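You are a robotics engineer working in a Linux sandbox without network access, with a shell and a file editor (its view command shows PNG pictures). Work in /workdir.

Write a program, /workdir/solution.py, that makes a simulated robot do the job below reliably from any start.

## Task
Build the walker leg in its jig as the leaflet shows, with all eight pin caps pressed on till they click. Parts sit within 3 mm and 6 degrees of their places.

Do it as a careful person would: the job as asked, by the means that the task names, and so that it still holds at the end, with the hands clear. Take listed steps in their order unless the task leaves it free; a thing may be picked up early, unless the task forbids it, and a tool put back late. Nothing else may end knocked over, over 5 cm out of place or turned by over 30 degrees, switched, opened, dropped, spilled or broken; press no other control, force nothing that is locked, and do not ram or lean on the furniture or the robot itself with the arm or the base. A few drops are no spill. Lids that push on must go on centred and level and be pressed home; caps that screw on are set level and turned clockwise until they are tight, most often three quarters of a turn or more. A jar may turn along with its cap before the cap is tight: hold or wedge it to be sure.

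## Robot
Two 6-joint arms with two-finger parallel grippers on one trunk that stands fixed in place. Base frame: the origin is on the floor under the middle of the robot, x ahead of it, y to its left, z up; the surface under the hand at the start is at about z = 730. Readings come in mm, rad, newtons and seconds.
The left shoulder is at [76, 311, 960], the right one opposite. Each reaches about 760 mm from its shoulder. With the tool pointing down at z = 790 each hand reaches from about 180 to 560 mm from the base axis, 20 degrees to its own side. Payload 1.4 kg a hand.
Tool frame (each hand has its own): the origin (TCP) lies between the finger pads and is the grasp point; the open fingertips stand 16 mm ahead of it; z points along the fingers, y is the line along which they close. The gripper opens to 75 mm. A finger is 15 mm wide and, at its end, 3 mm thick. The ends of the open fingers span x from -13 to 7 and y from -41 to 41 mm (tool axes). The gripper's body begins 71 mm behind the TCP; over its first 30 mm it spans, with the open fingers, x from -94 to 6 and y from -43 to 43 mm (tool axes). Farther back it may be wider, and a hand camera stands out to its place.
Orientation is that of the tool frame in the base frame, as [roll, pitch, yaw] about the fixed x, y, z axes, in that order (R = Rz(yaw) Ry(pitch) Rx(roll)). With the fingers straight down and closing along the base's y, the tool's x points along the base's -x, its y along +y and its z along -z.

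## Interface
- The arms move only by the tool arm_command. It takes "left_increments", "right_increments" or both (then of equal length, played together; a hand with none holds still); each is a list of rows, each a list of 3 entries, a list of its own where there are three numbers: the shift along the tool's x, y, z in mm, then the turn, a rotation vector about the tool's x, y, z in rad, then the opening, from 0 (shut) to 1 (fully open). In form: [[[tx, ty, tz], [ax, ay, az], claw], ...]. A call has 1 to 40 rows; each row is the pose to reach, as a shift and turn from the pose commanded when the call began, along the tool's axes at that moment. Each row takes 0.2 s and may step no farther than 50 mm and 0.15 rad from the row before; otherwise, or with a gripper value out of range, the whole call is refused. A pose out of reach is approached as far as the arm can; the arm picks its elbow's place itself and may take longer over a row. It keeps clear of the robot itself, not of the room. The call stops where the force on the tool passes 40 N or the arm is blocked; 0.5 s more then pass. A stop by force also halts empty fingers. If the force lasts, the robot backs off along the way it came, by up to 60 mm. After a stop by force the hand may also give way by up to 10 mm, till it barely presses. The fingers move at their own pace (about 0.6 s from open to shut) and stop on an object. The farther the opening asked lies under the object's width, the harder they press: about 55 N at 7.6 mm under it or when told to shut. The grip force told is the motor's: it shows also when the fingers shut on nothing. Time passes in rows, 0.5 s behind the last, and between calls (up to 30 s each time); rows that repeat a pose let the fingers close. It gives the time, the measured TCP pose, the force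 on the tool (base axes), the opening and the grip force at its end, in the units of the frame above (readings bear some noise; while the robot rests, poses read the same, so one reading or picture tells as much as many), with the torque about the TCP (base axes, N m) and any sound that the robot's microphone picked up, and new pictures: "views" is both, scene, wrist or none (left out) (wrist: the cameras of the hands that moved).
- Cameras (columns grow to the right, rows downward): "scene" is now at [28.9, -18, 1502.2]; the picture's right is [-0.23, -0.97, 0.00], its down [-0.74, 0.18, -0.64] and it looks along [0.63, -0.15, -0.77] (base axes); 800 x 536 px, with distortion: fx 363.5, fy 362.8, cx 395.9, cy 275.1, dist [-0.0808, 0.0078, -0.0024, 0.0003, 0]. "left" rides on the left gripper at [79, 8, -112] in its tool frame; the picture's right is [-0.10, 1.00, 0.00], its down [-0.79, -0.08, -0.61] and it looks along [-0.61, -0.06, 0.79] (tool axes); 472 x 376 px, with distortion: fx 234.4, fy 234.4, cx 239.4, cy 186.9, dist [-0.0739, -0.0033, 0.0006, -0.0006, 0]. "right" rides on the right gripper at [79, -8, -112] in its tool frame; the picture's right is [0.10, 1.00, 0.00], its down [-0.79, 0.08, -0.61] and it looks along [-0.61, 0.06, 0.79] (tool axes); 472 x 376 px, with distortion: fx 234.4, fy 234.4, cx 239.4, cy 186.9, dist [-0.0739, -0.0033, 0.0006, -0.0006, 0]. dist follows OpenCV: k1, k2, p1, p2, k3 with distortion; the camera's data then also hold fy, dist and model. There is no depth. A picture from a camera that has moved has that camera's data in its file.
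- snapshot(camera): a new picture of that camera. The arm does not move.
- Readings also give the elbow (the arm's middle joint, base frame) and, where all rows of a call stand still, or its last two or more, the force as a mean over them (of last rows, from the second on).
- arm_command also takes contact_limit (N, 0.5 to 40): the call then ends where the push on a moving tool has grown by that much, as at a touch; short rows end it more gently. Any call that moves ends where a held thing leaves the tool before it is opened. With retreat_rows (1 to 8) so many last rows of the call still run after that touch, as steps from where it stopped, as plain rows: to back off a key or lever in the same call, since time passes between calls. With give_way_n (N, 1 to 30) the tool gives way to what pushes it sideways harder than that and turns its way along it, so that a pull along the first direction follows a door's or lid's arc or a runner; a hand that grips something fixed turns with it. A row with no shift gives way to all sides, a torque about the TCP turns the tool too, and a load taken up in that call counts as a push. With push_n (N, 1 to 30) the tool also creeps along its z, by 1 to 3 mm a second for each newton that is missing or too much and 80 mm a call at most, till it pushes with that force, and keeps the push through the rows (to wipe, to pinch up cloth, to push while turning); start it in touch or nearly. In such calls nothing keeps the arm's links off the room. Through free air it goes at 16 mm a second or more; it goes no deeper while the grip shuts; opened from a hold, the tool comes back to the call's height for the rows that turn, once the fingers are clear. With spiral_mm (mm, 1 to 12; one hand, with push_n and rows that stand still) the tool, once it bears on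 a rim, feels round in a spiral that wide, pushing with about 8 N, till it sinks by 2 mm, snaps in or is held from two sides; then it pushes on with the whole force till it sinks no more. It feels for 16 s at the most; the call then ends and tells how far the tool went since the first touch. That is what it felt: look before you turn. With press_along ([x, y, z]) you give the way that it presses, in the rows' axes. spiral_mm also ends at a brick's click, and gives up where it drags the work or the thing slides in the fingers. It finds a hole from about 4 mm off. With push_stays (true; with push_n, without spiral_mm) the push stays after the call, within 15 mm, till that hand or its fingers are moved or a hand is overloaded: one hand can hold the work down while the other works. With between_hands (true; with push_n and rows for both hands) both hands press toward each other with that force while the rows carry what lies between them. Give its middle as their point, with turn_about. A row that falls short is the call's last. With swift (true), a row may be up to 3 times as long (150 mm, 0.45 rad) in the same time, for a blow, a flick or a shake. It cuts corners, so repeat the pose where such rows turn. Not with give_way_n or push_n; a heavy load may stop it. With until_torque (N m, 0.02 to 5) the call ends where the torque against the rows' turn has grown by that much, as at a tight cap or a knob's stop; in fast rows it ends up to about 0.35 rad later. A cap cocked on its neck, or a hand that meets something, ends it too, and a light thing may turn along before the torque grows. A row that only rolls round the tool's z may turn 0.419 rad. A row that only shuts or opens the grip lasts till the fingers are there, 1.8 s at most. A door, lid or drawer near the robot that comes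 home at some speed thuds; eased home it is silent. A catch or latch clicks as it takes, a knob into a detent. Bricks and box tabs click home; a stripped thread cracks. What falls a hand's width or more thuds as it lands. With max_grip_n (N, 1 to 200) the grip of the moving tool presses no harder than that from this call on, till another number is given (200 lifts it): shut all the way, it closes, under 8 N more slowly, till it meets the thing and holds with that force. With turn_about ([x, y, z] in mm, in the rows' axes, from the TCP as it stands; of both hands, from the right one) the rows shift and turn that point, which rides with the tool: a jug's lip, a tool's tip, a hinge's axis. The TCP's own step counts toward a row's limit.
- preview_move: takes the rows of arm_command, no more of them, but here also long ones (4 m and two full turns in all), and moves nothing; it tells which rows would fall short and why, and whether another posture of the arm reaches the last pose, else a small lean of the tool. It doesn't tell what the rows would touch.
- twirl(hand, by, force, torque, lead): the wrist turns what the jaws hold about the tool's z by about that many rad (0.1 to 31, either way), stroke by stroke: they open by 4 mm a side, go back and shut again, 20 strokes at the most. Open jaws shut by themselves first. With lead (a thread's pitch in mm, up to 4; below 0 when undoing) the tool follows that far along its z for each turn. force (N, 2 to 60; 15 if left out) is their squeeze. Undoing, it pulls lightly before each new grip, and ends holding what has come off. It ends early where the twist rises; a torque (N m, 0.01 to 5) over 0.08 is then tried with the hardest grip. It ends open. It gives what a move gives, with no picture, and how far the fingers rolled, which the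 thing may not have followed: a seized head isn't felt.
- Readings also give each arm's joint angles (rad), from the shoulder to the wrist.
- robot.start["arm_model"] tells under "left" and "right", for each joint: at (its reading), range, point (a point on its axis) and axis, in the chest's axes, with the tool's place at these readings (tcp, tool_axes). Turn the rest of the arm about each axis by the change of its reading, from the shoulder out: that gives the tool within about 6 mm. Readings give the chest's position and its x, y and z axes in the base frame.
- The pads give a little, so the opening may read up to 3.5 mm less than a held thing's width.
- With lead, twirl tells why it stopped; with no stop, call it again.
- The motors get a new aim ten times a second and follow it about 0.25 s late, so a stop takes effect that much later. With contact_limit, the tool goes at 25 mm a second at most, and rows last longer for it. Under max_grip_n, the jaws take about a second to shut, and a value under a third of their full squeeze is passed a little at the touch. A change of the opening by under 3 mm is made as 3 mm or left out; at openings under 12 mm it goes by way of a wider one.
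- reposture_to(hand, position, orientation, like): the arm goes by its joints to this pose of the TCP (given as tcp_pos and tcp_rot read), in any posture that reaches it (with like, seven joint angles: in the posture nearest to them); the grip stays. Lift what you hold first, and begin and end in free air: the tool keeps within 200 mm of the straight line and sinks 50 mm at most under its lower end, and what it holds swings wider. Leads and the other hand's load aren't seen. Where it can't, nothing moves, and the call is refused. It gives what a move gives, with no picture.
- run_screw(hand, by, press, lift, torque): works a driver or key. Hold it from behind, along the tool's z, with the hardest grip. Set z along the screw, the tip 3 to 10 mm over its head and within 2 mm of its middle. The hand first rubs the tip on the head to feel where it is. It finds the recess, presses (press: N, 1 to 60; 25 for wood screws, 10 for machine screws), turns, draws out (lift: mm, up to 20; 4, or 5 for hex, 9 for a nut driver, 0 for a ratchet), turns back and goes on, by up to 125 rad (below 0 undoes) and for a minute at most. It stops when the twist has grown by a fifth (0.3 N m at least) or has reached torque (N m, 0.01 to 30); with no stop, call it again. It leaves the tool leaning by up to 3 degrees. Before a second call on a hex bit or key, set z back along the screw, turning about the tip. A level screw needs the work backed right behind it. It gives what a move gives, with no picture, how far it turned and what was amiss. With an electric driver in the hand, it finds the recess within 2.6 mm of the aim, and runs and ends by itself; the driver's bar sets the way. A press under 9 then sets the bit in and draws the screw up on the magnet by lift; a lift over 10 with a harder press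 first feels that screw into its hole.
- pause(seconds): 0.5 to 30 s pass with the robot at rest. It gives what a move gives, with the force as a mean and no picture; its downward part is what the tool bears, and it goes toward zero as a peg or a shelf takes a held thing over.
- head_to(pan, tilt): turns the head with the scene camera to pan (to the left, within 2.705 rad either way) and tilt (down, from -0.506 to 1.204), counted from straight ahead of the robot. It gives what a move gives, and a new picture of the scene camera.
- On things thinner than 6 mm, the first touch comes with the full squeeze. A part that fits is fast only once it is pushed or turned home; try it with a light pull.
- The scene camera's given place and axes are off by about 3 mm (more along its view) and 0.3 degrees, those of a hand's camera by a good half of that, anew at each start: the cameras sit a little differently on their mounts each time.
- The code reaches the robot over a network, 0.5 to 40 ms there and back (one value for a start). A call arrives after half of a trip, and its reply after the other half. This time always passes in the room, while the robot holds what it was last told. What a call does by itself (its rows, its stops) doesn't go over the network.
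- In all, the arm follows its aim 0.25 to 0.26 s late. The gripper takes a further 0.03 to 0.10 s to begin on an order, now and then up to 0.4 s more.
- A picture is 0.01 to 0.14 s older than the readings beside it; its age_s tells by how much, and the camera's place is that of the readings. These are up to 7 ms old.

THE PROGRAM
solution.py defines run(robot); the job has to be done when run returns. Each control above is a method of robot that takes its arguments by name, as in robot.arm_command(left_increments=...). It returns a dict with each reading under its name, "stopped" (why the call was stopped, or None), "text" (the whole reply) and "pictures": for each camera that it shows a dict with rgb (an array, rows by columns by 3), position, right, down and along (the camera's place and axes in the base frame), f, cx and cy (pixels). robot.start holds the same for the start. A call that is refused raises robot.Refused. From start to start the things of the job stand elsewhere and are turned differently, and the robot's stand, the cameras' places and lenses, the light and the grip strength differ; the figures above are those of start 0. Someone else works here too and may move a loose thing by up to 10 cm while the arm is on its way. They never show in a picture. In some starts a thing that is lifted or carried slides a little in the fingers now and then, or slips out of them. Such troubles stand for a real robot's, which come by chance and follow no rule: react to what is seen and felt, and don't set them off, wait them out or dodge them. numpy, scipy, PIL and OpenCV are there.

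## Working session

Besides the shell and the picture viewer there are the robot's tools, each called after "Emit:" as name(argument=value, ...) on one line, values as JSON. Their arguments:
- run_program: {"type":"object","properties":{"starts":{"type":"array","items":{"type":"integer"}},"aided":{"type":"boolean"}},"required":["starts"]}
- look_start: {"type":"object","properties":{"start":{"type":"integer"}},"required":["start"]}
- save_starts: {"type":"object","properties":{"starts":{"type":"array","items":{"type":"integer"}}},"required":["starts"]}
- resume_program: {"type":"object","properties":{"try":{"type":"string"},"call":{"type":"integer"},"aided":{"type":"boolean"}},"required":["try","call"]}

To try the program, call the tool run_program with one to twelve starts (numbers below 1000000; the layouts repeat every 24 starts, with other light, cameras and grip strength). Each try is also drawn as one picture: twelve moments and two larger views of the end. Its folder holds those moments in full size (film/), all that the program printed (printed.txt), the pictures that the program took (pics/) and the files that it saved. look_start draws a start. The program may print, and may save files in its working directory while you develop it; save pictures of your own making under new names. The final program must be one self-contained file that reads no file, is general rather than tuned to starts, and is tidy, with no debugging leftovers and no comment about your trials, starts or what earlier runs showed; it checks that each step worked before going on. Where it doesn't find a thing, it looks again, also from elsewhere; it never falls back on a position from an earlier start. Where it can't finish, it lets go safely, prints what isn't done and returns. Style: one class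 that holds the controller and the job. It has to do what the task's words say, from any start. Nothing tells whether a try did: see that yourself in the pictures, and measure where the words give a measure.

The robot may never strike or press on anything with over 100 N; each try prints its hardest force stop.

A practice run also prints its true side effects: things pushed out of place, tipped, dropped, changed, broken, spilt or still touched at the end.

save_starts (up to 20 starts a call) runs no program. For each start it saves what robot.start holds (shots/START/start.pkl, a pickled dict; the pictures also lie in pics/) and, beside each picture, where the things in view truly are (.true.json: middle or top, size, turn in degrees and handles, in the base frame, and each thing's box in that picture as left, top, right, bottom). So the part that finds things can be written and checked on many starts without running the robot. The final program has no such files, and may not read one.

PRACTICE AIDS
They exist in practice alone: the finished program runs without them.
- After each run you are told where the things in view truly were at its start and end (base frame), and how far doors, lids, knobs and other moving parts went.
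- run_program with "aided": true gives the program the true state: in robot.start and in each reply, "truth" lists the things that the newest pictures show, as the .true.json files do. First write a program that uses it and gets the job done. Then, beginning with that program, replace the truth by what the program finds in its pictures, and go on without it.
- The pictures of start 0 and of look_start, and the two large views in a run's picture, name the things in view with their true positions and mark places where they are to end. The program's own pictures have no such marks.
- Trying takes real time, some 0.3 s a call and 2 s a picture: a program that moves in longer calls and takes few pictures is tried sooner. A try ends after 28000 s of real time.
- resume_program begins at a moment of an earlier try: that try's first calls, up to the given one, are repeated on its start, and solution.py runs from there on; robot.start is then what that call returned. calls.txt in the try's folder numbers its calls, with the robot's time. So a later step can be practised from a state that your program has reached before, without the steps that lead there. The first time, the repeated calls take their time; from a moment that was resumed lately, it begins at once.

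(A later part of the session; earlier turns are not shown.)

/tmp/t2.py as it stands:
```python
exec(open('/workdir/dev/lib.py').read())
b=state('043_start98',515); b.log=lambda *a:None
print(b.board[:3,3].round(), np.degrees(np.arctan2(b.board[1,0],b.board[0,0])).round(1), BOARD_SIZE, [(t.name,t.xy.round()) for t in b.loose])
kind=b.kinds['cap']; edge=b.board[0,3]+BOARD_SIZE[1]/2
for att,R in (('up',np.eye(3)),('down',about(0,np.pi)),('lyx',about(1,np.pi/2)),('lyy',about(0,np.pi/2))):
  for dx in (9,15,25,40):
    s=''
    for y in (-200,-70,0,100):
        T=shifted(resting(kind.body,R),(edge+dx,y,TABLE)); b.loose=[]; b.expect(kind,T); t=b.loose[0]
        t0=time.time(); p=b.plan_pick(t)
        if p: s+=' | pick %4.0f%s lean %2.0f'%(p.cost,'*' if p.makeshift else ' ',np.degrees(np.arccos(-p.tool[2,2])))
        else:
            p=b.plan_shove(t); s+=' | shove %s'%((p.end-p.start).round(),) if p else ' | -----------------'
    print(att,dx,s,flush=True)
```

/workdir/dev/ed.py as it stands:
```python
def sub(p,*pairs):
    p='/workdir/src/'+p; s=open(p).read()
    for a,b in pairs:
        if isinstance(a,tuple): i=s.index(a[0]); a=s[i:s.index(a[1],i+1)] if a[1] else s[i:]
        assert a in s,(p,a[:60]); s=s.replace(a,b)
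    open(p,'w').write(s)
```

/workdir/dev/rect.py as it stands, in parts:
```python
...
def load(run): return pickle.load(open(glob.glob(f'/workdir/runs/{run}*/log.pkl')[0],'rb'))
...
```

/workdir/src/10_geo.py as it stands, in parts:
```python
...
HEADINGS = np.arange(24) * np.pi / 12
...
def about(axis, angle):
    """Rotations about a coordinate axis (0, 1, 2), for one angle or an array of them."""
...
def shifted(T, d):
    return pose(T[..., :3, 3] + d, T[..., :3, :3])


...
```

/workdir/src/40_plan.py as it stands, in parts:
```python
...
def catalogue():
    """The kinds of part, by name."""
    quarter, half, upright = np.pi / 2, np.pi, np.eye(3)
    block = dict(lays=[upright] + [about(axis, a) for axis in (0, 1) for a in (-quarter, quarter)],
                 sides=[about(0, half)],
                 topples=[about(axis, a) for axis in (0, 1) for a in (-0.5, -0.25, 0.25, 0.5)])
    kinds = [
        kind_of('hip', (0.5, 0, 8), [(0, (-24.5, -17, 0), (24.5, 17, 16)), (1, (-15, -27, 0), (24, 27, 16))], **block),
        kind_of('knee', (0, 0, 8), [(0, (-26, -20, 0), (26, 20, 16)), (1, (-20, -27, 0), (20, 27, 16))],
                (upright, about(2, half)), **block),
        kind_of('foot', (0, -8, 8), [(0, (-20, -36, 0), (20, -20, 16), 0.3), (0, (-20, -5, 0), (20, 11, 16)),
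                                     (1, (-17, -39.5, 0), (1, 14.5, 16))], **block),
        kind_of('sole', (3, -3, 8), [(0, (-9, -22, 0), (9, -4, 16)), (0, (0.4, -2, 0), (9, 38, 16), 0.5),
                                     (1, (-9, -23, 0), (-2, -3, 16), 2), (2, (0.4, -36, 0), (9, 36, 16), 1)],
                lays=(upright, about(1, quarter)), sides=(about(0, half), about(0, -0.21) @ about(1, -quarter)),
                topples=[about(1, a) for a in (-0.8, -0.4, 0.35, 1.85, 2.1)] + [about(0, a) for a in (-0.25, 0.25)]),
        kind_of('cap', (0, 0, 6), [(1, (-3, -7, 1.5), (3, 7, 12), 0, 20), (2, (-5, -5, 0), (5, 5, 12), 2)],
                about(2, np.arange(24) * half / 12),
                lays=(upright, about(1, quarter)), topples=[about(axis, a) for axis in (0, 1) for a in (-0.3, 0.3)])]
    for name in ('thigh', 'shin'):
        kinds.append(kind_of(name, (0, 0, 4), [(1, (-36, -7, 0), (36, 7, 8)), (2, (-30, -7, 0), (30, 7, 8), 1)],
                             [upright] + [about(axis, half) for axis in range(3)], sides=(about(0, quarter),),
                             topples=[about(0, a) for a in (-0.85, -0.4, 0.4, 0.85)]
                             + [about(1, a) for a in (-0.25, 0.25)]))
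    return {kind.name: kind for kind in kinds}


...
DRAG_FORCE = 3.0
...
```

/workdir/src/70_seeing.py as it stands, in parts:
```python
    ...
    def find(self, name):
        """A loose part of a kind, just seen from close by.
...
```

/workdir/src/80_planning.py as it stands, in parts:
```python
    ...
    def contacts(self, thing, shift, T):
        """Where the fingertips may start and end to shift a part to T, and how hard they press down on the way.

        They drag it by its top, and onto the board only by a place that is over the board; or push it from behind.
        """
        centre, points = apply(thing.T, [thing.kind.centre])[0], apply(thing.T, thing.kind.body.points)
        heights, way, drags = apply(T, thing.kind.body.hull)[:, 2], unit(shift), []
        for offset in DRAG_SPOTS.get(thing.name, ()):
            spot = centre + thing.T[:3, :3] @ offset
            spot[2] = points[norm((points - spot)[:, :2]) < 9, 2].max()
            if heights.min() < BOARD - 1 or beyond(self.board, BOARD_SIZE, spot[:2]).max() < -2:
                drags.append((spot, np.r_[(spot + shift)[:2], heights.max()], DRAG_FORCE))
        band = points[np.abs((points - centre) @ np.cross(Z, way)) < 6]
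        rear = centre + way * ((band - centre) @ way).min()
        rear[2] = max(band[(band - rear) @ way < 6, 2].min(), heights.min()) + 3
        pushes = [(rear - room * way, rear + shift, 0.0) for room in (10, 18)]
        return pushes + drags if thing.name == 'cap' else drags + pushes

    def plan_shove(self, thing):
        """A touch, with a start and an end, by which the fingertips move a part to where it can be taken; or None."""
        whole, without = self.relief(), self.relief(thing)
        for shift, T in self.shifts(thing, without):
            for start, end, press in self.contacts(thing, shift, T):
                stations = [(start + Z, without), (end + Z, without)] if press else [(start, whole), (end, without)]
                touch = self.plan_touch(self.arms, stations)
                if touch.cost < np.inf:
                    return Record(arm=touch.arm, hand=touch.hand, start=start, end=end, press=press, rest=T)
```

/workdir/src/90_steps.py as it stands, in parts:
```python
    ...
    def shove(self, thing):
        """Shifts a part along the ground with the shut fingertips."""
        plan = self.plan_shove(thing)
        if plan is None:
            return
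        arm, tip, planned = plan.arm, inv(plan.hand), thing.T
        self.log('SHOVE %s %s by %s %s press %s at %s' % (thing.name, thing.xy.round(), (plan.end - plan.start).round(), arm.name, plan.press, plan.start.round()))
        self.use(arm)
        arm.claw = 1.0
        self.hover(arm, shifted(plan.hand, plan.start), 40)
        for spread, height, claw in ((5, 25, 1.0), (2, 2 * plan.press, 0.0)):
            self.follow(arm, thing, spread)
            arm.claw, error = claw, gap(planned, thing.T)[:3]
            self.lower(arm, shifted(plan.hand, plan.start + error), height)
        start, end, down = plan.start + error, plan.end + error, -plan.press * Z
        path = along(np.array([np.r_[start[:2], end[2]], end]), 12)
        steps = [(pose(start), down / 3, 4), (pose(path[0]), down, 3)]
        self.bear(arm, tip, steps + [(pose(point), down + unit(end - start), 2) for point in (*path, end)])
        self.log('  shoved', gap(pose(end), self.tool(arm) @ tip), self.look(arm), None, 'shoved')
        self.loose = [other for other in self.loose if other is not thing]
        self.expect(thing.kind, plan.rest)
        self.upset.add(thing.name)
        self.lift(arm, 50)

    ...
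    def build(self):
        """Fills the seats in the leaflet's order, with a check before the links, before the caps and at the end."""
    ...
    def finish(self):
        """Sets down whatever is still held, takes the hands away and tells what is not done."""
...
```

```bash
cd /workdir; grep -n "rests" src/*.py; sed -n 178,241p src/45_survey.py
```

```text
src/40_plan.py:95:                  radius=norm(body.hull[:, :2]).max(), rests=[resting(body, R) for R in (*lays, *sides)],
src/45_survey.py:296:    """Fits a part that may lean far out of the ways in which it rests by itself."""
src/45_survey.py:298:    for rest in kind.rests:
src/45_survey.py:310:def identify(view, kind, xy, rests, platforms, others):
src/45_survey.py:313:    for number, rest in enumerate(rests):
src/70_seeing.py:279:            fits = identify(view, kind, lead.xy, kind.rests[:1] if usual else kind.rests, platforms, standing)[:1]
src/80_planning.py:150:        rests = kind.rests + [kind.rests[0] @ S for S in kind.symmetries]
src/80_planning.py:151:        rest = max((rest[:3, :3] for rest in rests), key=lambda R: R[2] @ thing.T[2, :3])
src/90_steps.py:282:            self.audits.add(0)  # what the part rests on may have moved
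        if out.max() > -10 and ground == TABLE:
            yield R, ground, belief((6, 6, 1.5), (0.015, 0.015, 0.1))
        for axis in (0, 1):
            away = T[:3, axis] * np.sign((xy - T[:2, 3]) @ T[:2, axis])
            half = np.ptp(kind.body.hull @ R.T @ away) / 2
            if -15 < out[axis] < half + 10 and out[1 - axis] < 15 and half > 10:
                tilt = np.arcsin(min((top - ground) / (half + np.clip(out[axis], 0.1 * half, 0.9 * half)), 0.6))
                prior = belief((6, 6, 2.5), (0.05, 0.12, 0.1), np.c_[away, np.cross(Z, away), Z])
                yield rot(tilt * np.cross(Z, away)) @ R, ground, prior


def misfit(kind, T, platforms):
    """By how many mm a part in a pose would sink into a platform or have its weight on the wrong side of an edge."""
    points, centre = apply(T, kind.body.hull), apply(T, [kind.centre])[0]
    lowest, worst = points[:, 2].min(), 0.0
    for P, size, top, _ in platforms:
        out = beyond(P, size, centre[:2]).max()
        if abs(lowest - top) < 5:
            worst = max(worst, out)
        elif lowest < top:
            worst = max(worst, -out, np.minimum(top - points[:, 2] - 1.5, -beyond(P, size, points[:, :2]).max(1)).max())
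    return worst


def in_line(view, T, centre, point):
    """T shifted, at its height, so that the camera sees its centre in line with a point."""
    eye, centre = view.T[:3, 3], apply(T, [centre])[0]
    return shifted(T, eye + (point - eye) * (centre[2] - eye[2]) / (point[2] - eye[2]) - centre)


def board_tint(view, pixel):
    """The tint of the board near a pixel."""
    tint = tints(view.rgb[::4, ::4])
    far = norm(grid(*[np.arange(0, n, 4) for n in view.free.shape])[:, ::-1] - pixel).reshape(tint.shape[:2])
    weights = greenness(tint) * (norm(tint[..., 1:]) < 0.45) / (far + 20) ** 3 + 1e-12
    return np.tensordot(weights, tint, 2) / weights.sum()


def colour_match(view, kind, T):
    """How well the colours within and about a part's outline agree with it."""
    inner, near, far = (silhouette(view, [(kind.body, T)], grow) & view.free for grow in (-2, 2, 5))
    if not inner.any() or not (far & ~near).any():
        return 0.0
    inner, outer = tints(view.rgb[inner]), tints(view.rgb[far & ~near])
    if kind.name in HUES:
        return ramp(likeness(inner, kind.name).mean() - likeness(outer, kind.name).mean(), 0.1, 0.45)
    lighter, greener, warmer = (inner - board_tint(view, project(view, T[:3, 3]))).T
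    if kind.name == 'hip':
        return ramp(np.median(lighter), 0.25, 0.52)
    if kind.name == 'cap':
        contrast = np.median(outer[:, 0]) - np.percentile(inner[:, 0], 15)
        return ramp(np.median(lighter), 0.45, 0.18) * ramp(contrast, 0.05, 0.25)
    return (ramp(np.percentile(lighter, 90), 0.9, 0.62) * ramp(np.percentile(greener, 85), -0.03, -0.08)
            * ramp(np.percentile(np.abs(warmer), 70), 0.17, 0.08))


def appraise(view, kind, T, prior, platforms, others, least_colour=0.0):
    """Fits a part near a pose; the fit's merit tells how well edges, colours and support agree."""
    found = fit(view, [(kind.body, np.eye(4))], T, prior, (4, 3) + FINE, others)
    merit = (found.score + found.all_round) / 2 * max(colour_match(view, kind, found.T), least_colour)
    merit -= 0.03 * max(misfit(kind, found.T, platforms) - 1.5, 0)
    return Record(kind=kind, name=kind.name, T=found.T, xy=apply(found.T, [kind.centre])[0, :2], merit=merit)
```

```bash
cd /workdir; sed -n 262,328p src/45_survey.py; cat dev/res.py; cat dev/full.py; cat build.sh
```

```text
def overlap(a, b):
    """Whether two finds claim the same place."""
    return any(cv2.pointPolygonTest(convex(apply(one.T, one.kind.body.hull)[:, :2]), tuple(other.xy), True) > -3
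               for one, other in ((a, b), (b, a)))


def alike(a, b):
    """Whether two finds are of one kind of part in much the same pose."""
    turns = (a.T @ a.kind.symmetries)[:, :3, :3] * b.T[:3, :3]
    return a.name == b.name and norm(a.xy - b.xy) < 8 and (a.name == 'cap' or turns.sum((1, 2)).max() > 2.85)


def propped(view, guess, platforms, others):
    """Fits a part that may lean or lie on another one."""
    kind, centre = guess.kind, apply(guess.T, [guess.kind.centre])[0]
    T = in_line(view, shifted(guess.T, 5 * Z), kind.centre, centre)
    T = fit(view, [(kind.body, np.eye(4))], T, belief((8, 8, 7), 0.25), COARSE, others).T
    lowest = apply(T, kind.body.hull)[:, 2].min()
    drop = min((level - lowest for _, _, *levels in platforms for level in levels), key=abs)
    if drop > -5:
        T = in_line(view, shifted(T, drop * Z), kind.centre, apply(T, [kind.centre])[0])
    found = appraise(view, kind, T, belief((4, 4, 1), 0.04), platforms, others)
    found.merit -= 0.12
    return found


def placed(view, kind, R, xy, level):
    """The pose of a part, turned by R and resting at a level, that best meets the edges about a place; and how well."""
    T = in_line(view, shifted(resting(kind.body, R), (*xy, level)), kind.centre, np.r_[xy, BOARD + 7])
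    swung, vote = slide(view, [(kind.body, np.eye(4))], T, 7 if kind.name == 'cap' else 20)
    return in_line(view, T, kind.centre, apply(swung, [kind.centre])[0]), vote


def askew(view, kind, xy, platforms, others):
    """Fits a part that may lean far out of the ways in which it rests by itself."""
    levels, guesses = {level for _, level, _ in ways_to_lie(kind, np.eye(3), xy, platforms)}, []
    for rest in kind.rests:
        leans = np.minimum(16 / np.ptp(apply(rest, kind.body.hull), 0)[:2], 0.5)
        pitch, roll, yaw = grid(*np.outer(leans, (-1, 0, 1)), np.arange(0, 2 * np.pi, 5 / kind.radius)).T
        turns = about(2, yaw) @ about(1, pitch) @ about(0, roll) @ rest[:3, :3]
        guesses += [placed(view, kind, R, xy, level) for R in turns for level in levels]
    fits = [appraise(view, kind, T, belief((6, 6, 1.5), 0.15), platforms, others)
            for T, _ in sorted(guesses, key=lambda guess: -guess[1])[:30]]
    found = max(fits, key=lambda found: found.merit)
    found.merit -= 0.06
    return found


def identify(view, kind, xy, rests, platforms, others):
    """The ways in which a part of a kind may lie about a place, as fits, the likeliest first."""
    fits = []
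    for number, rest in enumerate(rests):
        repeats = (kind.symmetries[:, :3, :3] @ rest[2, :3] @ rest[2, :3] > 0.999).sum()
        families = {}
        for yaw in np.arange(0, 2 * np.pi / repeats - 1e-6, min(5 / kind.radius, 0.2)):
            for R, level, prior in ways_to_lie(kind, about(2, yaw) @ rest[:3, :3], xy, platforms):
                T, vote = placed(view, kind, R, xy, level)
                family = families.setdefault((level, R[2] @ rest[2, :3] > 0.999), [])
                family.append((vote - 0.01 * misfit(kind, T, platforms), T, prior))
        for family in families.values():
            for _, T, prior in sorted(family, key=lambda guess: -guess[0])[:3]:
                fits.append(appraise(view, kind, T, prior, platforms, others))
                fits[-1].merit -= 0.06 * (number > 0)
    best = max(fits, key=lambda found: found.merit, default=None)
    if best and kind.name != 'cap' and 0.2 < best.merit < CREDIBLE[kind.name] + 0.25:
        fits.append(propped(view, best, platforms, others))
    return sorted(fits, key=lambda found: -found.merit)


def run(robot):
    robot = Logged(robot); b = LegBuilder.__new__(LegBuilder); t0 = time.process_time()
    fresh = LegBuilder(Record(start=pickle.load(open('/workdir/shots/0/start.pkl', 'rb'))))
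    b.__dict__.update(fresh.__dict__)
    b.__dict__.update(pickle.load(open('/workdir/runs/%s/state%d.pkl' % FROM, 'rb'))); b.robot = robot; b.kinds = fresh.kinds
    for t in b.loose + [a.held for a in b.arms if a.held]: t.kind = b.kinds[t.kind.name]
    b.patience = PATIENCE
    try:
        trial(b)
    except Exception:
        with open('dbg.txt', 'a') as f: traceback.print_exc(file=f)
        print('EXCEPTION')
    b.log('END filled %d cpu %.0f' % (len(b.built) - 1, time.process_time() - t0))
    robot.save()


def run(robot):
    robot = Logged(robot); b = LegBuilder(robot); t0 = time.process_time()
    try:
        b.build(); b.finish()
    except Exception:
        with open('dbg.txt', 'a') as f: traceback.print_exc(file=f)
        print('EXCEPTION')
    b.log('END filled %d cpu %.0f' % (len(b.built) - 1, time.process_time() - t0))
    robot.save()
#!/bin/bash
cd /workdir; cat src/[0-9]*.py "$@" > solution.py; python3 -c "import ast;ast.parse(open('solution.py').read())"
```

```bash
cd /workdir; cat > /tmp/e.py <<'E'
exec(open('/workdir/dev/ed.py').read())
sub('40_plan.py',
('''                lays=(upright, about(1, quarter)), topples=[about(axis, a) for axis in (0, 1) for a in (-0.3, 0.3)])]''',
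'''                lays=(upright, about(1, quarter), about(0, half)),
                topples=[about(axis, a) for axis in (0, 1) for a in (-0.3, 0.3)])]'''),
('''                about(2, np.arange(24) * half / 12),
''','''                about(2, HEADINGS),
'''))
E
python3 /tmp/e.py; (python3 dev/replay.py 044_start223606 485 > /tmp/rp1.txt 2>&1 &) ; sed -i "s/for dx in (9,15,25,40)/for dx in (10,25)/; s/for y in (-200,-70,0,100)/for y in (-200,-70,0)/; s/ | pick %4.0f%s lean %2.0f'%(p.cost,'\*' if p.makeshift else ' ',/ | pick %4.0f%s %s lean %2.0f'%(p.cost,'*' if p.makeshift else ' ','seat' if p.seat else p.rest[2,2].round(),/" /tmp/t2.py; time timeout 570 python3 /tmp/t2.py
```

```text
[536. -46. 742.] 89.8 [700. 320.] [('cap', array([678., -75.])), ('cap', array([373.,  96.])), ('cap', array([701.,  83.]))]
up 10  | pick   11  seat lean 45 | shove [   0. -190.    0.] | shove [ 14. 190.   0.]
up 25  | pick   10  seat lean 45 | shove [ -14. -190.    0.] | shove [-14. 190.   0.]
down 10  | pick   75  -1.0 lean 45 | shove [  14. -190.    0.] | shove [ 14. 190.   0.]
down 25  | pick   72  -1.0 lean 45 | shove [   0. -190.    0.] | shove [  0. 190.   0.]
lyx 10  | pick   35* 0.0 lean 46 | shove [   0. -190.    0.] | shove [  0. 190.   0.]
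lyx 25  | pick   36* 0.0 lean 47 | shove [ -14. -190.    0.] | shove [-14. 190.   0.]
lyy 10  | pick   37* 0.0 lean 45 | shove [  14. -190.    3.] | shove [ 24. 190.   3.]
lyy 25  | pick   36  0.0 lean 45 | shove [   0. -190.    3.] | shove [ 14. 190.   3.]
real	4m33.225s
user	5m43.174s
sys	0m1.856s
```

```bash
cd /workdir; cat /tmp/rp1.txt; ls runs/044_start223606 runs/043_start98; cat > /tmp/t1.py <<'E'

FROM=('043_start98',515)
def trial(b):
    t=b.find('cap'); shift=np.array([26.,6,0]); real=b.shifts
    b.shifts=lambda thing,relief:[(shift,shifted(thing.T,shift))]
    b.shove(t); del b.shifts
    b.build(); b.finish()
E
./build.sh dev/harness.py dev/res.py /tmp/t1.py; sed -n 513,518p runs/043_start98/calls.txt
```

```text
Setback: the cap did not go in.
Setback: the cap did not go in.
runs/043_start98:
calls.txt
dbg.txt
film
film.png
log.pkl
pics
printed.txt
solution.py
state515.pkl

runs/044_start223606:
calls.txt
dbg.txt
film
film.png
log.pkl
pics
printed.txt
solution.py
state485.pkl
513 862.2 s arm_command
514 863.5 s arm_command
515 868.1 s arm_command
516 868.1 s snapshot
517 874.3 s arm_command
518 875.6 s arm_command
```

Emit:
resume_program(try="043_start98", call=515)

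```text
start 98: the program ran to its end; ended at 958 s after 46 calls; force stops 0; side effects: none; picture: runs/046_start98/film.png
truly, at the start (base frame, mm): leg jig middle [492.0, -42.0, 751.0], turned -90.0 degrees; knee block middle [668.0, 288.0, 758.0], turned 135.0 degrees; foot block middle [359.0, 55.0, 754.0], turned 180.0 degrees; foot sole middle [633.0, -182.0, 750.0], turned 162.0 degrees; thigh link middle [541.0, 191.0, 746.0], turned 68.0 degrees; thigh link middle [423.0, 304.0, 746.0], turned 177.0 degrees; shin link middle [431.0, 263.0, 746.0], turned 10.0 degrees; shin link middle [693.0, -304.0, 745.0], turned -143.0 degrees; pin cap middle [424.0, -319.0, 748.0], turned -166.0 degrees; pin cap middle [376.0, -73.0, 748.0], turned -139.0 degrees; pin cap middle [374.0, -166.0, 748.0], turned 53.0 degrees; pin cap middle [377.0, -408.0, 736.0], turned 112.0 degrees; pin cap middle [575.0, -363.0, 748.0], turned 142.0 degrees; pin cap middle [466.0, -274.0, 748.0], turned 58.0 degrees; pin cap middle [674.0, -68.0, 748.0], turned -113.0 degrees; green project board middle [530.0, -40.0, 736.0], turned -90.0 degrees
truly, at the end (base frame, mm): leg jig middle [492.0, -42.0, 751.0], turned -90.0 degrees; hip block middle [481.0, 61.0, 771.0], turned -90.0 degrees; knee block middle [507.0, -38.0, 771.0], turned 90.0 degrees; foot block middle [494.0, -148.0, 771.0], turned -90.0 degrees; foot sole middle [494.0, -168.0, 763.0], turned -90.0 degrees; thigh link middle [478.0, 12.0, 775.0], turned -70.0 degrees; thigh link middle [511.0, 12.0, 775.0], turned 110.0 degrees; shin link middle [478.0, -95.0, 775.0], turned 73.0 degrees; shin link middle [511.0, -95.0, 775.0], turned -107.0 degrees; pin cap middle [464.0, -139.0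, 785.0], turned -150.0 degrees; pin cap middle [491.0, -23.0, 785.0], turned 102.0 degrees; pin cap middle [464.0, 47.0, 785.0], turned 87.0 degrees; pin cap middle [490.0, -53.0, 785.0], turned 71.0 degrees; pin cap middle [498.0, -139.0, 785.0], turned -59.0 degrees; pin cap middle [525.0, -23.0, 785.0], turned -144.0 degrees; pin cap middle [524.0, -53.0, 785.0], turned 55.0 degrees
truly, parts that move: brown mailer right front ear turns from 90 (shut) to 0 (open) degrees: -0 at the start, -0 to -0 on the way, -0 at the end; brown mailer right inner wall turns from 90 (shut) to 0 (open) degrees: 0 at the start, 0 to 0 on the way, 0 at the end
The leg is built and all eight caps clicked.
```

```bash
cd /workdir; cut -c1-160 runs/046_start98/dbg.txt | grep -v judge
```

```text
2 stock cap [678. -75.] jig 0.57 n234 chi10: cap[678. -72.]0.51/0 cap[677. -72.]0.52/0 
2 SHOVE cap [677. -72.] by [36.  8.  0.] right press 0.0 at [661. -76. 745.] 
6   refind 0.53 [-0.7 -3.8 -1.2|0.07 0.08 0.10]
8   refind 0.54 [0.4 -0.2 -0.6|0.01 0.04 0.11]
11   shoved [3.5 1.5 6.7|0.16 -1.39 0.02]
14 stock cap [703. -66.] jig 0.54 n333 chi14: cap[681. -73.]0.62/0 
20 examine 0 up [0.6  0.55 0.51] lying [0.37 0.42 0.57] holes [-0.16 -0.17  0.06] 
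20 PICK cap [681. -73.] right cost 10.1 lean 45 w 14 seat 
23   refind 0.54 [1.3 -1.1 -0.4|0.08 -0.03 0.26]
25   refind 0.48 [-0.6 -0.0 -0.8|0.08 -0.01 0.03]
26   at 18 [-0.4 1.7 -0.9|-0.02 0.08 0.20]
29   grip 0.62 w 12.6 [-1.8 -0.5 -1.1|-0.03 -0.13 0.10]
29 SEAT [-89.   6.] cost 3.1 lean 45 
33   slid? 0.31 -> 0.34 [0.5 -0.0 0.6|-0.01 0.07 0.01]
33   hover 13 jig 0.51 n724 chi15 grip 0.31 [-2.5 2.5 12.3|-0.78 -0.28 -0.97]
35   slid? 0.29 -> 0.34 [0.4 -0.0 0.4|-0.01 0.12 0.01]
35   hover 5 jig 0.50 n778 chi3 grip 0.29 [-1.7 1.3 3.9|-0.49 0.07 -0.03]
37   slid? 0.27 -> 0.42 [0.5 -0.0 0.5|-0.01 0.19 0.01]
37   pushed way 0 jig 0.48 n796 chi9 grip 0.42 [0.8 0.0 0.6|0.58 0.17 0.54]
38   press 22 heard snap [-1.4 0.5 -1.1|1.07 0.60 0.36]
41 DONE cap 
46 END filled 16 cpu 12 
```

```bash
cd /workdir; python3 dev/vw.py 046_start98 6 8 11 sc=3 crop=140,40,340,240 cols=3; python3 - <<'E'
import pickle,numpy as np
L,V=pickle.load(open('/workdir/runs/046_start98/log.pkl','rb'))
for i in range(5,13):
    n,k,r=L[i]; print(i,n,len(k.get('right_increments',[])),np.round(r['right_tcp_pos']) if 'right_tcp_pos' in r else '',np.round(r.get('right_joint angles',0),2),r.get('right_gripper_width'),r.get('right_contact_force'))
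E
```

```text
5 arm_command 4 [624. -64. 785.] [ 0.4   0.96  0.    1.6  -0.4   1.39 -1.02] 74.4 [-0.4, -0.1, 1.1]
6 snapshot 0  0 None None
7 arm_command 4 [636. -70. 770.] [ 0.38  1.02  0.    1.52 -0.36  1.34 -1.03] 74.4 [-6.7, -2.0, 3.6]
8 snapshot 0  0 None None
9 arm_command 4 [651. -78. 749.] [ 0.34  1.11  0.    1.4  -0.29  1.28 -1.07] 0.0 [-0.2, -0.5, -0.3]
10 arm_command 19 [690. -66. 756.] [ 0.34  1.24  0.    1.11 -0.15  1.29 -1.07] 0.0 [-2.7, -0.8, 1.3]
11 snapshot 0  0 None None
12 arm_command 4 [660. -58. 790.] [ 0.38  1.06  0.    1.33 -0.2   1.31 -1.05] 0.0 [9.1, 2.5, -3.9]
```

View /tmp/m.png

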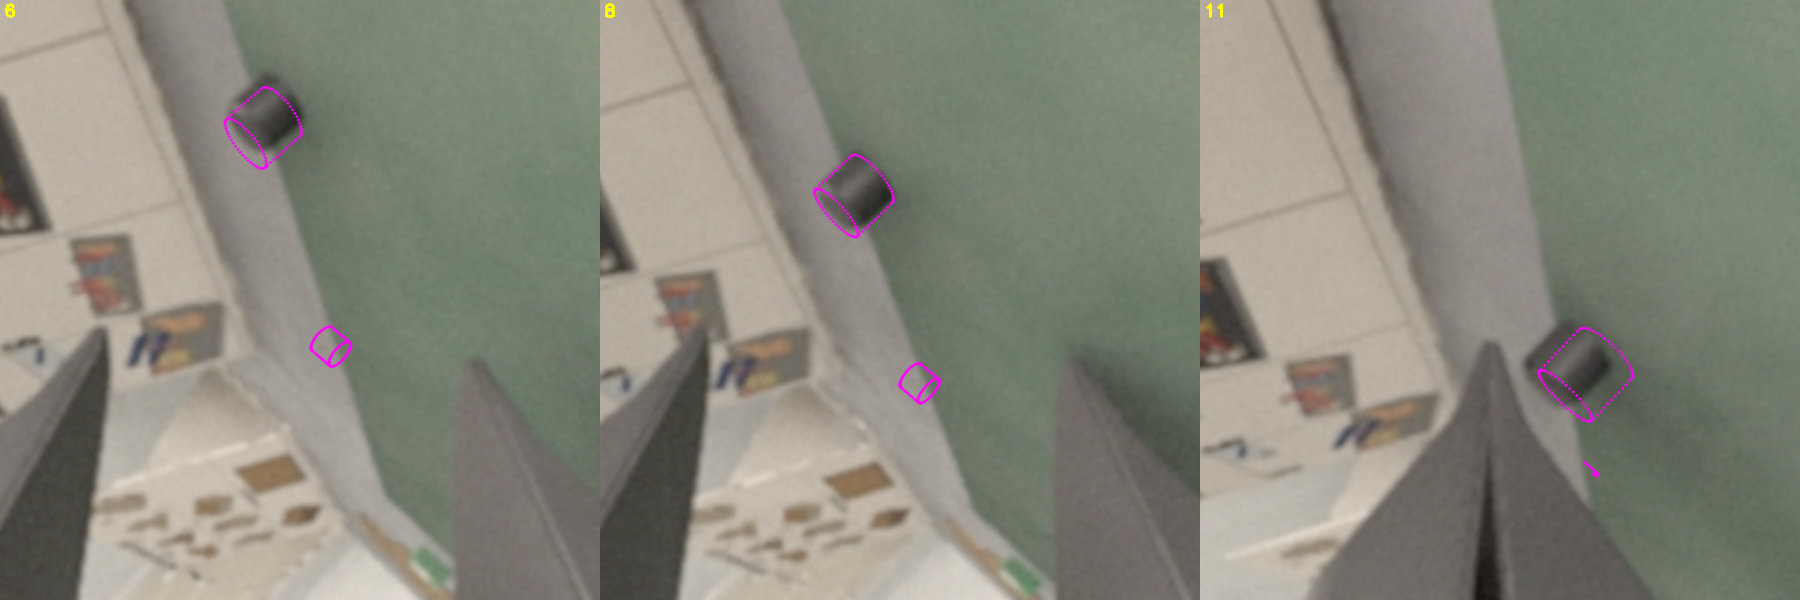

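```bash
cd /workdir; grep -n "STIFFNESS =\|STICTION =" src/*; cat > /tmp/e.py <<'E'
exec(open('/workdir/dev/ed.py').read())
sub('80_planning.py',
('''        """Where the fingertips may start and end to shift a part to T, and how hard they press down on the way.
''','''        """Where the fingertips may start and end to shift a part to T, and whether they are on top of it.
'''),
('''heights.max()], DRAG_FORCE))''','''heights.max()], True))'''),
('''rear + shift, 0.0) for room''','''rear + shift, False) for room'''),
('''for start, end, press in self.contacts''','''for start, end, on_top in self.contacts'''),
('''(end + Z, without)] if press else''','''(end + Z, without)] if on_top else'''),
('''end=end, press=press, rest=T)''','''end=end, on_top=on_top, rest=T)'''))
sub('90_steps.py',
('''arm.name, plan.press, plan.start''','''arm.name, plan.on_top, plan.start'''),
('''(2, 2 * plan.press, 0.0)''','''(2, 6 * plan.on_top, 0.0)'''),
('''-plan.press * Z''','''-DRAG_FORCE * Z'''))
E
python3 /tmp/e.py; awk 'length>120' src/[0-9]*.py | grep -v self.log; ./build.sh dev/harness.py dev/res.py /tmp/t1.py
```

```text
src/10_geo.py:92:STICTION = np.array([2.3, 9.0, 7.0, 6.0, 4.5, 3.5]) * 1e-3
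src/10_geo.py:93:STIFFNESS = np.array([80, 80, 80, 11, 12, 12.0])
```

Emit:
resume_program(try="043_start98", call=515)

```text
start 98: the program ran to its end; ended at 2229 s after 526 calls; force stops 2, the hardest at 40 N; side effects: none; picture: runs/047_start98/film.png
truly, at the start (base frame, mm): leg jig middle [492.0, -42.0, 751.0], turned -90.0 degrees; knee block middle [668.0, 288.0, 758.0], turned 135.0 degrees; foot block middle [359.0, 55.0, 754.0], turned 180.0 degrees; foot sole middle [633.0, -182.0, 750.0], turned 162.0 degrees; thigh link middle [541.0, 191.0, 746.0], turned 68.0 degrees; thigh link middle [423.0, 304.0, 746.0], turned 177.0 degrees; shin link middle [431.0, 263.0, 746.0], turned 10.0 degrees; shin link middle [693.0, -304.0, 745.0], turned -143.0 degrees; pin cap middle [424.0, -319.0, 748.0], turned -166.0 degrees; pin cap middle [376.0, -73.0, 748.0], turned -139.0 degrees; pin cap middle [374.0, -166.0, 748.0], turned 53.0 degrees; pin cap middle [377.0, -408.0, 736.0], turned 112.0 degrees; pin cap middle [575.0, -363.0, 748.0], turned 142.0 degrees; pin cap middle [466.0, -274.0, 748.0], turned 58.0 degrees; pin cap middle [674.0, -68.0, 748.0], turned -113.0 degrees; green project board middle [530.0, -40.0, 736.0], turned -90.0 degrees
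truly, at the end (base frame, mm): leg jig middle [491.0, -43.0, 751.0], turned -90.0 degrees; hip block middle [480.0, 60.0, 771.0], turned -90.0 degrees; knee block middle [507.0, -38.0, 771.0], turned 90.0 degrees; foot block middle [493.0, -148.0, 771.0], turned -90.0 degrees; foot sole middle [493.0, -168.0, 763.0], turned -90.0 degrees; thigh link middle [477.0, 11.0, 775.0], turned -69.0 degrees; thigh link middle [511.0, 11.0, 775.0], turned 111.0 degrees; shin link middle [477.0, -96.0, 775.0], turned 73.0 degrees; shin link middle [510.0, -96.0, 775.0], turned -107.0 degrees; pin cap middle [463.0, -139.0, 785.0], turned -151.0 degrees; pin cap middle [490.0, -23.0, 785.0], turned 102.0 degrees; pin cap middle [463.0, 46.0, 785.0], turned 86.0 degrees; pin cap middle [489.0, -53.0, 785.0], turned 71.0 degrees; pin cap middle [497.0, -139.0, 785.0], turned -59.0 degrees; pin cap middle [524.0, -24.0, 785.0], turned -144.0 degrees; pin cap middle [523.0, -54.0, 785.0], turned 54.0 degrees
Setback: there is no way to take the cap.
Setback: stopped in row 3 (right hand): the force on the tool passed its limit at 40 N (the readings are from after the stop); the commanded pose is now the measured one.
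Setback: there is no way to take the cap.
Setback: there is no way to take the cap.
Setback: there is no way to take the cap.
Setback: stopped in row 3 (right hand): the force on the tool passed its limit at 40 N (the readings are from after the stop); the commanded pose is now the measured one.
Setback: there is no way to take the cap.
Setback: there is no way to take the cap.
Setback: there is no way to take the cap.
Setback: there is no way to take the cap.
Setback: there is no way to take the cap.
Setback: there is no way to take the cap.
Setback: there is no way to take the cap.
Setback: there is no way to take the cap.
Setback: there is no way to take the cap.
Setback: there is no way to take the cap.
Setback: there is no way to take the cap.
Setback: there is no way to take the cap.
Setback: there is no way to take the cap.
Setback: there is no way to take the cap.
Not done: cap.
```

```bash
cd /workdir; cut -c1-160 runs/047_start98/dbg.txt | grep -v 'judge\|slid\|hover\|refind'
```

```text
2 stock cap [678. -75.] jig 0.55 n231 chi13: cap[677. -73.]0.47/0 
4 stock cap [677. -73.] jig 0.37 n13: cap[676. -74.]0.52/0 cap[676. -74.]0.54/0 
4 SHOVE cap [676. -74.] by [36.  8.  0.] right press False at [660. -78. 744.] 
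12   shoved [-1.3 -0.4 -3.3|-0.02 0.46 0.32]
15 stock cap [702. -68.] jig 0.50 n333 chi12: cap[699. -73.]0.39/90 
17 stock cap [699. -73.] jig 0.53 n567 chi14: cap[699. -73.]0.56/90 cap[699. -73.]0.57/0 
23 examine 1 up [0.49 0.46 0.41] lying [0.48 0.69 0.69] holes [0.   0.33 0.33] 
23 SETBACK there is no way to take the cap 
25 stock cap [699. -73.] jig 0.50 n385 chi5: cap[699. -73.]0.72/89 cap[700. -73.]0.39/90 cap[710. -73.]0.36/89 
31 examine 1 up [0.42 0.43 0.55] lying [0.74 0.65 0.51] holes [0.41 0.34 0.  ] 
31 SHOVE cap [699. -73.] by [  14. -190.    1.] right press True at [700. -73. 743.] 
37 SETBACK stopped in row 3 (right hand): the force on the tool passed its limit at 40 N (the readings are from after the stop); the commanded pose is now the m
40 stock cap [699. -73.] jig 0.54 n547 chi5: cap[699. -73.]0.51/89 cap[700. -73.]0.53/0 
42 stock cap [ 310. -268.] jig 0.38 n93 chi4:  
44 stock cap [700. -73.] jig 0.55 n524 chi11: cap[700. -73.]0.49/0 cap[700. -73.]0.48/0 
51 examine 1 up [0.43 0.39 0.52] lying [0.66 0.77 0.51] holes [0.28 0.35 0.  ] 
51 SHOVE cap [700. -73.] by [  14. -190.    0.] right press True at [700. -74. 744.] 
60   shoved [-3.5 8.0 -10.4|0.73 0.73 0.95]
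61 SETBACK there is no way to take the cap 
64 stock cap [ 714. -263.] jig 0.00 n0:  
67 stock cap [701.  83.] jig 0.78 n31:  
69 stock cap [373.  96.] jig 0.73 n745 chi11: cap[334. 119.]0.49/89 
71 stock cap [334. 119.] jig 0.72 n744 chi9: cap[318.  57.]0.32/0 
73 survey cap[696. -72.]1.00 cap[ 312. -268.]0.55 cap[ 282. -246.]0.32 
75 stock cap [696. -72.] jig 0.55 n590 chi7: cap[703. -75.]0.56/89 
77 stock cap [ 312. -268.] jig 0.41 n97 chi7:  
79 stock cap [703. -75.] jig 0.56 n1225 chi3: cap[703. -74.]0.64/89 cap[703. -74.]0.57/89 
86 examine 1 up [0.53 0.44 0.54] lying [0.74 0.69 0.62] holes [ 0.44  0.31 -0.  ] 
86 SHOVE cap [703. -74.] by [   0. -190.    0.] right press True at [702. -76. 743.] 
95   shoved [-1.1 16.5 -6.0|0.88 -0.32 1.82]
96 SETBACK there is no way to take the cap 
99 stock cap [ 703. -264.] jig 0.00 n0:  
101 stock cap [ 648. -456.] jig 0.00 n0:  
103 survey cap[696. -74.]1.00 cap[ 314. -272.]0.49 cap[ 284. -248.]0.31 
105 stock cap [ 314. -272.] jig 0.60 n532 chi13:  
107 stock cap [696. -74.] jig 0.53 n613 chi3: cap[706. -75.]0.51/90 
109 stock cap [ 646. -456.] jig 0.00 n0:  
111 stock cap [ 282. -216.] jig 0.63 n250 chi4:  
113 stock cap [706. -75.] jig 0.49 n928 chi5: cap[707. -75.]0.69/90 cap[706. -75.]0.63/89 cap[707. -74.]0.62/90 
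119 examine 1 up [0.35 0.58 0.46] lying [0.68 0.62 0.61] holes [-0.98 -0.33 -0.  ] 
119 SHOVE cap [707. -75.] by [   0. -190.    0.] right press True at [706. -75. 743.] 
128   shoved [0.0 12.7 -8.1|0.91 -0.04 2.08]
129 SETBACK there is no way to take the cap 
132 stock cap [ 707. -265.] jig 0.00 n0:  
134 survey cap[698. -76.]1.00 cap[ 310. -268.]0.58 cap[ 282. -246.]0.31 
136 stock cap [ 310. -268.] jig 0.63 n487 chi9: cap[ 318. -355.]0.31/90 
138 stock cap [698. -76.] jig 0.53 n573 chi2: cap[711. -75.]0.55/89 
140 stock cap [711. -75.] jig 0.00 n0: cap[710. -77.]0.74/89 cap[710. -77.]0.51/90 
146 examine 1 up [0.36 0.45 0.32] lying [0.69 0.67 0.67] holes [-0.7  -1.1  -0.04] 
146 SHOVE cap [710. -77.] by [   0. -190.    1.] right press True at [712. -77. 743.] 
152 SETBACK stopped in row 3 (right hand): the force on the tool passed its limit at 40 N (the readings are from after the stop); the commanded pose is now the 
155 stock cap [710. -77.] jig 0.00 n0: cap[715. -74.]0.73/90 cap[712. -75.]0.49/90 cap[719. -74.]0.32/90 
161 examine 1 up [0.35 0.4  0.29] lying [0.74 0.67 0.67] holes [-0.38 -0.48  0.06] 
161 SHOVE cap [715. -74.] by [ -14. -190.    2.] right press True at [713. -74. 741.] 
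170   shoved [1.7 13.9 -4.8|1.50 -0.50 2.11]
171 SETBACK there is no way to take the cap 
174 stock cap [ 701. -264.] jig 0.00 n0:  
176 stock cap [ 648. -456.] jig 0.00 n0:  
178 stock cap [ 568. -456.] jig 0.00 n0:  
180 stock cap [ 282. -214.] jig 0.64 n260 chi5:  
182 survey cap[702. -74.]1.00 cap[ 312. -270.]0.42 cap[ 296. -258.]0.36 
184 stock cap [ 312. -270.] jig 0.63 n492 chi5:  
186 stock cap [702. -74.] jig 0.51 n396 chi3: cap[717. -75.]0.71/89 cap[716. -75.]0.72/90 
192 examine 1 up [0.28 0.4  0.36] lying [0.74 0.66 0.77] holes [-0.3  -0.17 -0.08] 
192 SHOVE cap [716. -75.] by [ -14. -190.    1.] right press True at [717. -73. 743.] 
201   shoved [0.4 11.5 -5.6|1.00 -0.16 2.07]
202 SETBACK there is no way to take the cap 
205 stock cap [ 702. -265.] jig 0.00 n0:  
207 stock cap [ 644. -458.] jig 0.00 n0:  
209 survey cap[704. -72.]1.00 cap[ 312. -268.]0.50 
211 stock cap [ 312. -268.] jig 0.60 n484 chi8:  
213 stock cap [704. -72.] jig 0.24 n16: cap[715. -74.]0.64/90 cap[716. -74.]0.63/90 
219 examine 1 up [0.28 0.46 0.34] lying [0.67 0.69 0.62] holes [-0.72 -0.68 -0.54] 
219 SHOVE cap [715. -74.] by [ -14. -190.    1.] right press True at [716. -74. 743.] 
228   shoved [-0.8 19.3 -5.0|0.77 -0.47 1.67]
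229 SETBACK there is no way to take the cap 
232 stock cap [ 702. -264.] jig 0.00 n0:  
234 stock cap [ 646. -456.] jig 0.00 n0:  
236 survey cap[706. -70.]1.00 cap[ 310. -268.]0.50 cap[ 284. -248.]0.32 
238 stock cap [ 310. -268.] jig 0.62 n477 chi5:  
240 stock cap [706. -70.] jig 0.22 n11: cap[717. -72.]0.65/90 cap[718. -71.]0.65/89 
246 examine 1 up [0.32 0.49 0.37] lying [0.74 0.66 0.75] holes [-0.7  -0.63  0.03] 
246 SHOVE cap [718. -71.] by [ -14. -190.    1.] right press True at [720. -70. 742.] 
255   shoved [-1.1 9.9 -7.4|0.99 0.41 1.88]
256 SETBACK there is no way to take the cap 
259 stock cap [ 704. -261.] jig 0.00 n0:  
261 stock cap [ 648. -456.] jig 0.00 n0:  
263 survey cap[708. -70.]1.00 cap[ 310. -268.]0.44 cap[ 284. -248.]0.35 
265 stock cap [ 310. -268.] jig 0.60 n487 chi4:  
267 stock cap [708. -70.] jig 0.17 n13: cap[720. -71.]0.66/90 cap[721. -71.]0.67/90 
273 examine 2 up [0.35 0.4  0.31] lying [0.72 0.63 0.74] holes [-0.83 -0.95 -0.44] 
273 SHOVE cap [721. -71.] by [ -14. -190.    1.] right press True at [722. -69. 742.] 
282   shoved [-0.8 9.8 -8.1|0.90 0.15 1.25]
283 SETBACK there is no way to take the cap 
286 stock cap [ 707. -260.] jig 0.00 n0:  
288 stock cap [ 648. -456.] jig 0.00 n0:  
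290 survey cap[710. -70.]1.00 cap[ 312. -268.]0.40 cap[ 300. -260.]0.32 cap[ 280. -244.]0.30 
292 stock cap [ 312. -268.] jig 0.63 n514 chi16:  
294 stock cap [710. -70.] jig 0.17 n9: cap[722. -71.]0.65/89 cap[723. -71.]0.66/89 
300 examine 1 up [0.27 0.38 0.35] lying [0.73 0.63 0.73] holes [-0.4  -0.92 -0.46] 
300 SHOVE cap [723. -71.] by [ -14. -190.    1.] right press True at [726. -69. 743.] 
309   shoved [-1.0 9.3 -9.6|0.49 0.14 1.29]
310 SETBACK there is no way to take the cap 
313 stock cap [ 709. -261.] jig 0.00 n0:  
315 survey cap[718. -70.]1.00 cap[ 310. -268.]0.51 cap[ 284. -248.]0.31 
317 stock cap [ 310. -268.] jig 0.64 n476 chi2:  
319 stock cap [718. -70.] jig 0.00 n0: cap[728. -71.]0.56/90 cap[729. -71.]0.56/90 
321 stock cap [729. -71.] jig 0.47 n496 chi2: cap[731. -69.]0.74/90 cap[731. -69.]0.68/90 cap[731. -69.]0.67/90 
327 examine 1 up [0.28 0.49 0.37] lying [0.65 0.6  0.72] holes [-0.45 -0.06 -0.39] 
327 SHOVE cap [731. -69.] by [ -14. -190.    1.] right press True at [733. -68. 743.] 
336   shoved [-3.3 9.4 -10.2|0.60 0.31 1.41]
337 SETBACK there is no way to take the cap 
340 stock cap [ 718. -259.] jig 0.00 n0:  
342 survey cap[718. -70.]1.00 cap[ 310. -268.]0.59 cap[ 286. -246.]0.33 
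344 stock cap [ 310. -268.] jig 0.62 n479 chi4:  
346 stock cap [718. -70.] jig 0.00 n0: cap[730. -71.]0.60/89 cap[731. -71.]0.60/90 
352 examine 1 up [0.36 0.36 0.42] lying [0.65 0.68 0.62] holes [-0.29 -0.2  -0.78] 
352 SHOVE cap [730. -71.] by [ -14. -190.    0.] right press True at [733. -69. 743.] 
361   shoved [-3.2 11.5 -10.0|0.78 0.82 1.59]
362 SETBACK there is no way to take the cap 
365 stock cap [ 716. -261.] jig 0.00 n0:  
367 survey cap[718. -70.]1.00 cap[ 310. -268.]0.47 cap[ 286. -250.]0.31 
369 stock cap [ 310. -268.] jig 0.60 n488 chi5:  
371 stock cap [718. -70.] jig 0.00 n0: cap[729. -73.]0.58/90 cap[731. -73.]0.57/89 
377 examine 1 up [0.34 0.37 0.47] lying [0.61 0.69 0.7 ] holes [-0.87 -0.12 -0.82] 
377 SHOVE cap [729. -73.] by [ -14. -190.    0.] right press True at [733. -72. 743.] 
386   shoved [-1.7 12.1 -10.8|0.54 0.53 1.77]
387 SETBACK there is no way to take the cap 
390 stock cap [ 716. -263.] jig 0.00 n0:  
392 stock cap [ 648. -456.] jig 0.00 n0:  
394 survey cap[718. -70.]1.00 cap[ 312. -268.]0.50 cap[ 294. -256.]0.32 
396 stock cap [ 312. -268.] jig 0.64 n507 chi2:  
398 stock cap [718. -70.] jig 0.00 n0: cap[730. -71.]0.59/89 cap[ 747. -155.]0.32/89 cap[731. -71.]0.60/89 
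404 examine 1 up [0.37 0.34 0.46] lying [0.69 0.69 0.61] holes [-0.7  -0.13 -0.17] 
404 SHOVE cap [731. -71.] by [ -14. -190.    0.] right press True at [733. -69. 743.] 
413   shoved [-3.3 10.5 -10.5|0.68 0.82 1.30]
414 SETBACK there is no way to take the cap 
417 stock cap [ 717. -261.] jig 0.00 n0:  
419 stock cap [ 280. -214.] jig 0.64 n209 chi5:  
421 stock cap [ 646. -456.] jig 0.00 n0:  
423 survey cap[718. -70.]1.00 cap[ 312. -268.]0.49 cap[ 300. -260.]0.33 
425 stock cap [ 312. -268.] jig 0.61 n518 chi4:  
427 stock cap [718. -70.] jig 0.00 n0: cap[730. -71.]0.58/90 cap[731. -71.]0.57/89 
433 examine 1 up [0.35 0.35 0.44] lying [0.66 0.69 0.58] holes [-0.92 -0.7  -0.83] 
433 SHOVE cap [730. -71.] by [ -14. -190.    1.] right press True at [734. -68. 743.] 
442   shoved [-3.3 13.1 -10.8|0.95 0.93 1.73]
443 SETBACK there is no way to take the cap 
446 stock cap [ 717. -261.] jig 0.00 n0:  
448 stock cap [ 646. -456.] jig 0.00 n0:  
450 survey cap[718. -70.]1.00 cap[ 312. -270.]0.56 cap[ 300. -262.]0.44 cap[ 284. -244.]0.33 
452 stock cap [ 312. -270.] jig 0.61 n523 chi3:  
454 stock cap [718. -70.] jig 0.00 n0: cap[731. -71.]0.55/90 cap[731. -72.]0.56/89 
456 stock cap [731. -72.] jig 0.47 n460 chi3: cap[734. -69.]0.67/89 cap[733. -68.]0.63/90 cap[733. -68.]0.63/90 
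462 examine 1 up [0.23 0.46 0.35] lying [0.64 0.63 0.7 ] holes [-0.34 -0.77 -0.27] 
462 SHOVE cap [734. -69.] by [ -14. -190.    1.] right press True at [734. -69. 743.] 
471   shoved [-2.9 9.4 -10.6|0.85 0.81 1.14]
472 SETBACK there is no way to take the cap 
475 stock cap [ 720. -259.] jig 0.00 n0:  
477 survey cap[718. -70.]1.00 cap[ 314. -272.]0.51 cap[ 296. -258.]0.33 cap[ 286. -244.]0.30 
479 stock cap [ 314. -272.] jig 0.61 n534 chi4:  
481 stock cap [718. -70.] jig 0.00 n0: cap[731. -73.]0.60/90 cap[732. -73.]0.60/89 
487 examine 1 up [0.35 0.34 0.46] lying [0.63 0.69 0.58] holes [-0.9  -0.43 -0.56] 
487 SHOVE cap [731. -73.] by [ -14. -190.    0.] right press True at [733. -69. 743.] 
496   shoved [-2.1 9.7 -11.1|0.72 0.79 1.43]
497 SETBACK there is no way to take the cap 
500 stock cap [ 717. -263.] jig 0.00 n0:  
502 stock cap [ 644. -456.] jig 0.00 n0:  
504 survey cap[718. -68.]1.00 cap[ 312. -268.]0.53 cap[ 298. -258.]0.33 cap[ 282. -246.]0.33 
506 stock cap [ 312. -268.] jig 0.61 n496 chi4:  
508 stock cap [718. -68.] jig 0.49 n266 chi9: cap[734. -70.]0.61/90 cap[735. -69.]0.62/90 
514 examine 1 up [0.28 0.47 0.32] lying [0.66 0.61 0.69] holes [-0.71 -0.71 -0.24] 
514 SHOVE cap [735. -69.] by [ -14. -190.    1.] right press True at [734. -68. 743.] 
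523   shoved [-5.0 11.9 -10.9|0.73 1.02 1.51]
524 SETBACK there is no way to take the cap 
526 END filled 15 cpu 409 
```

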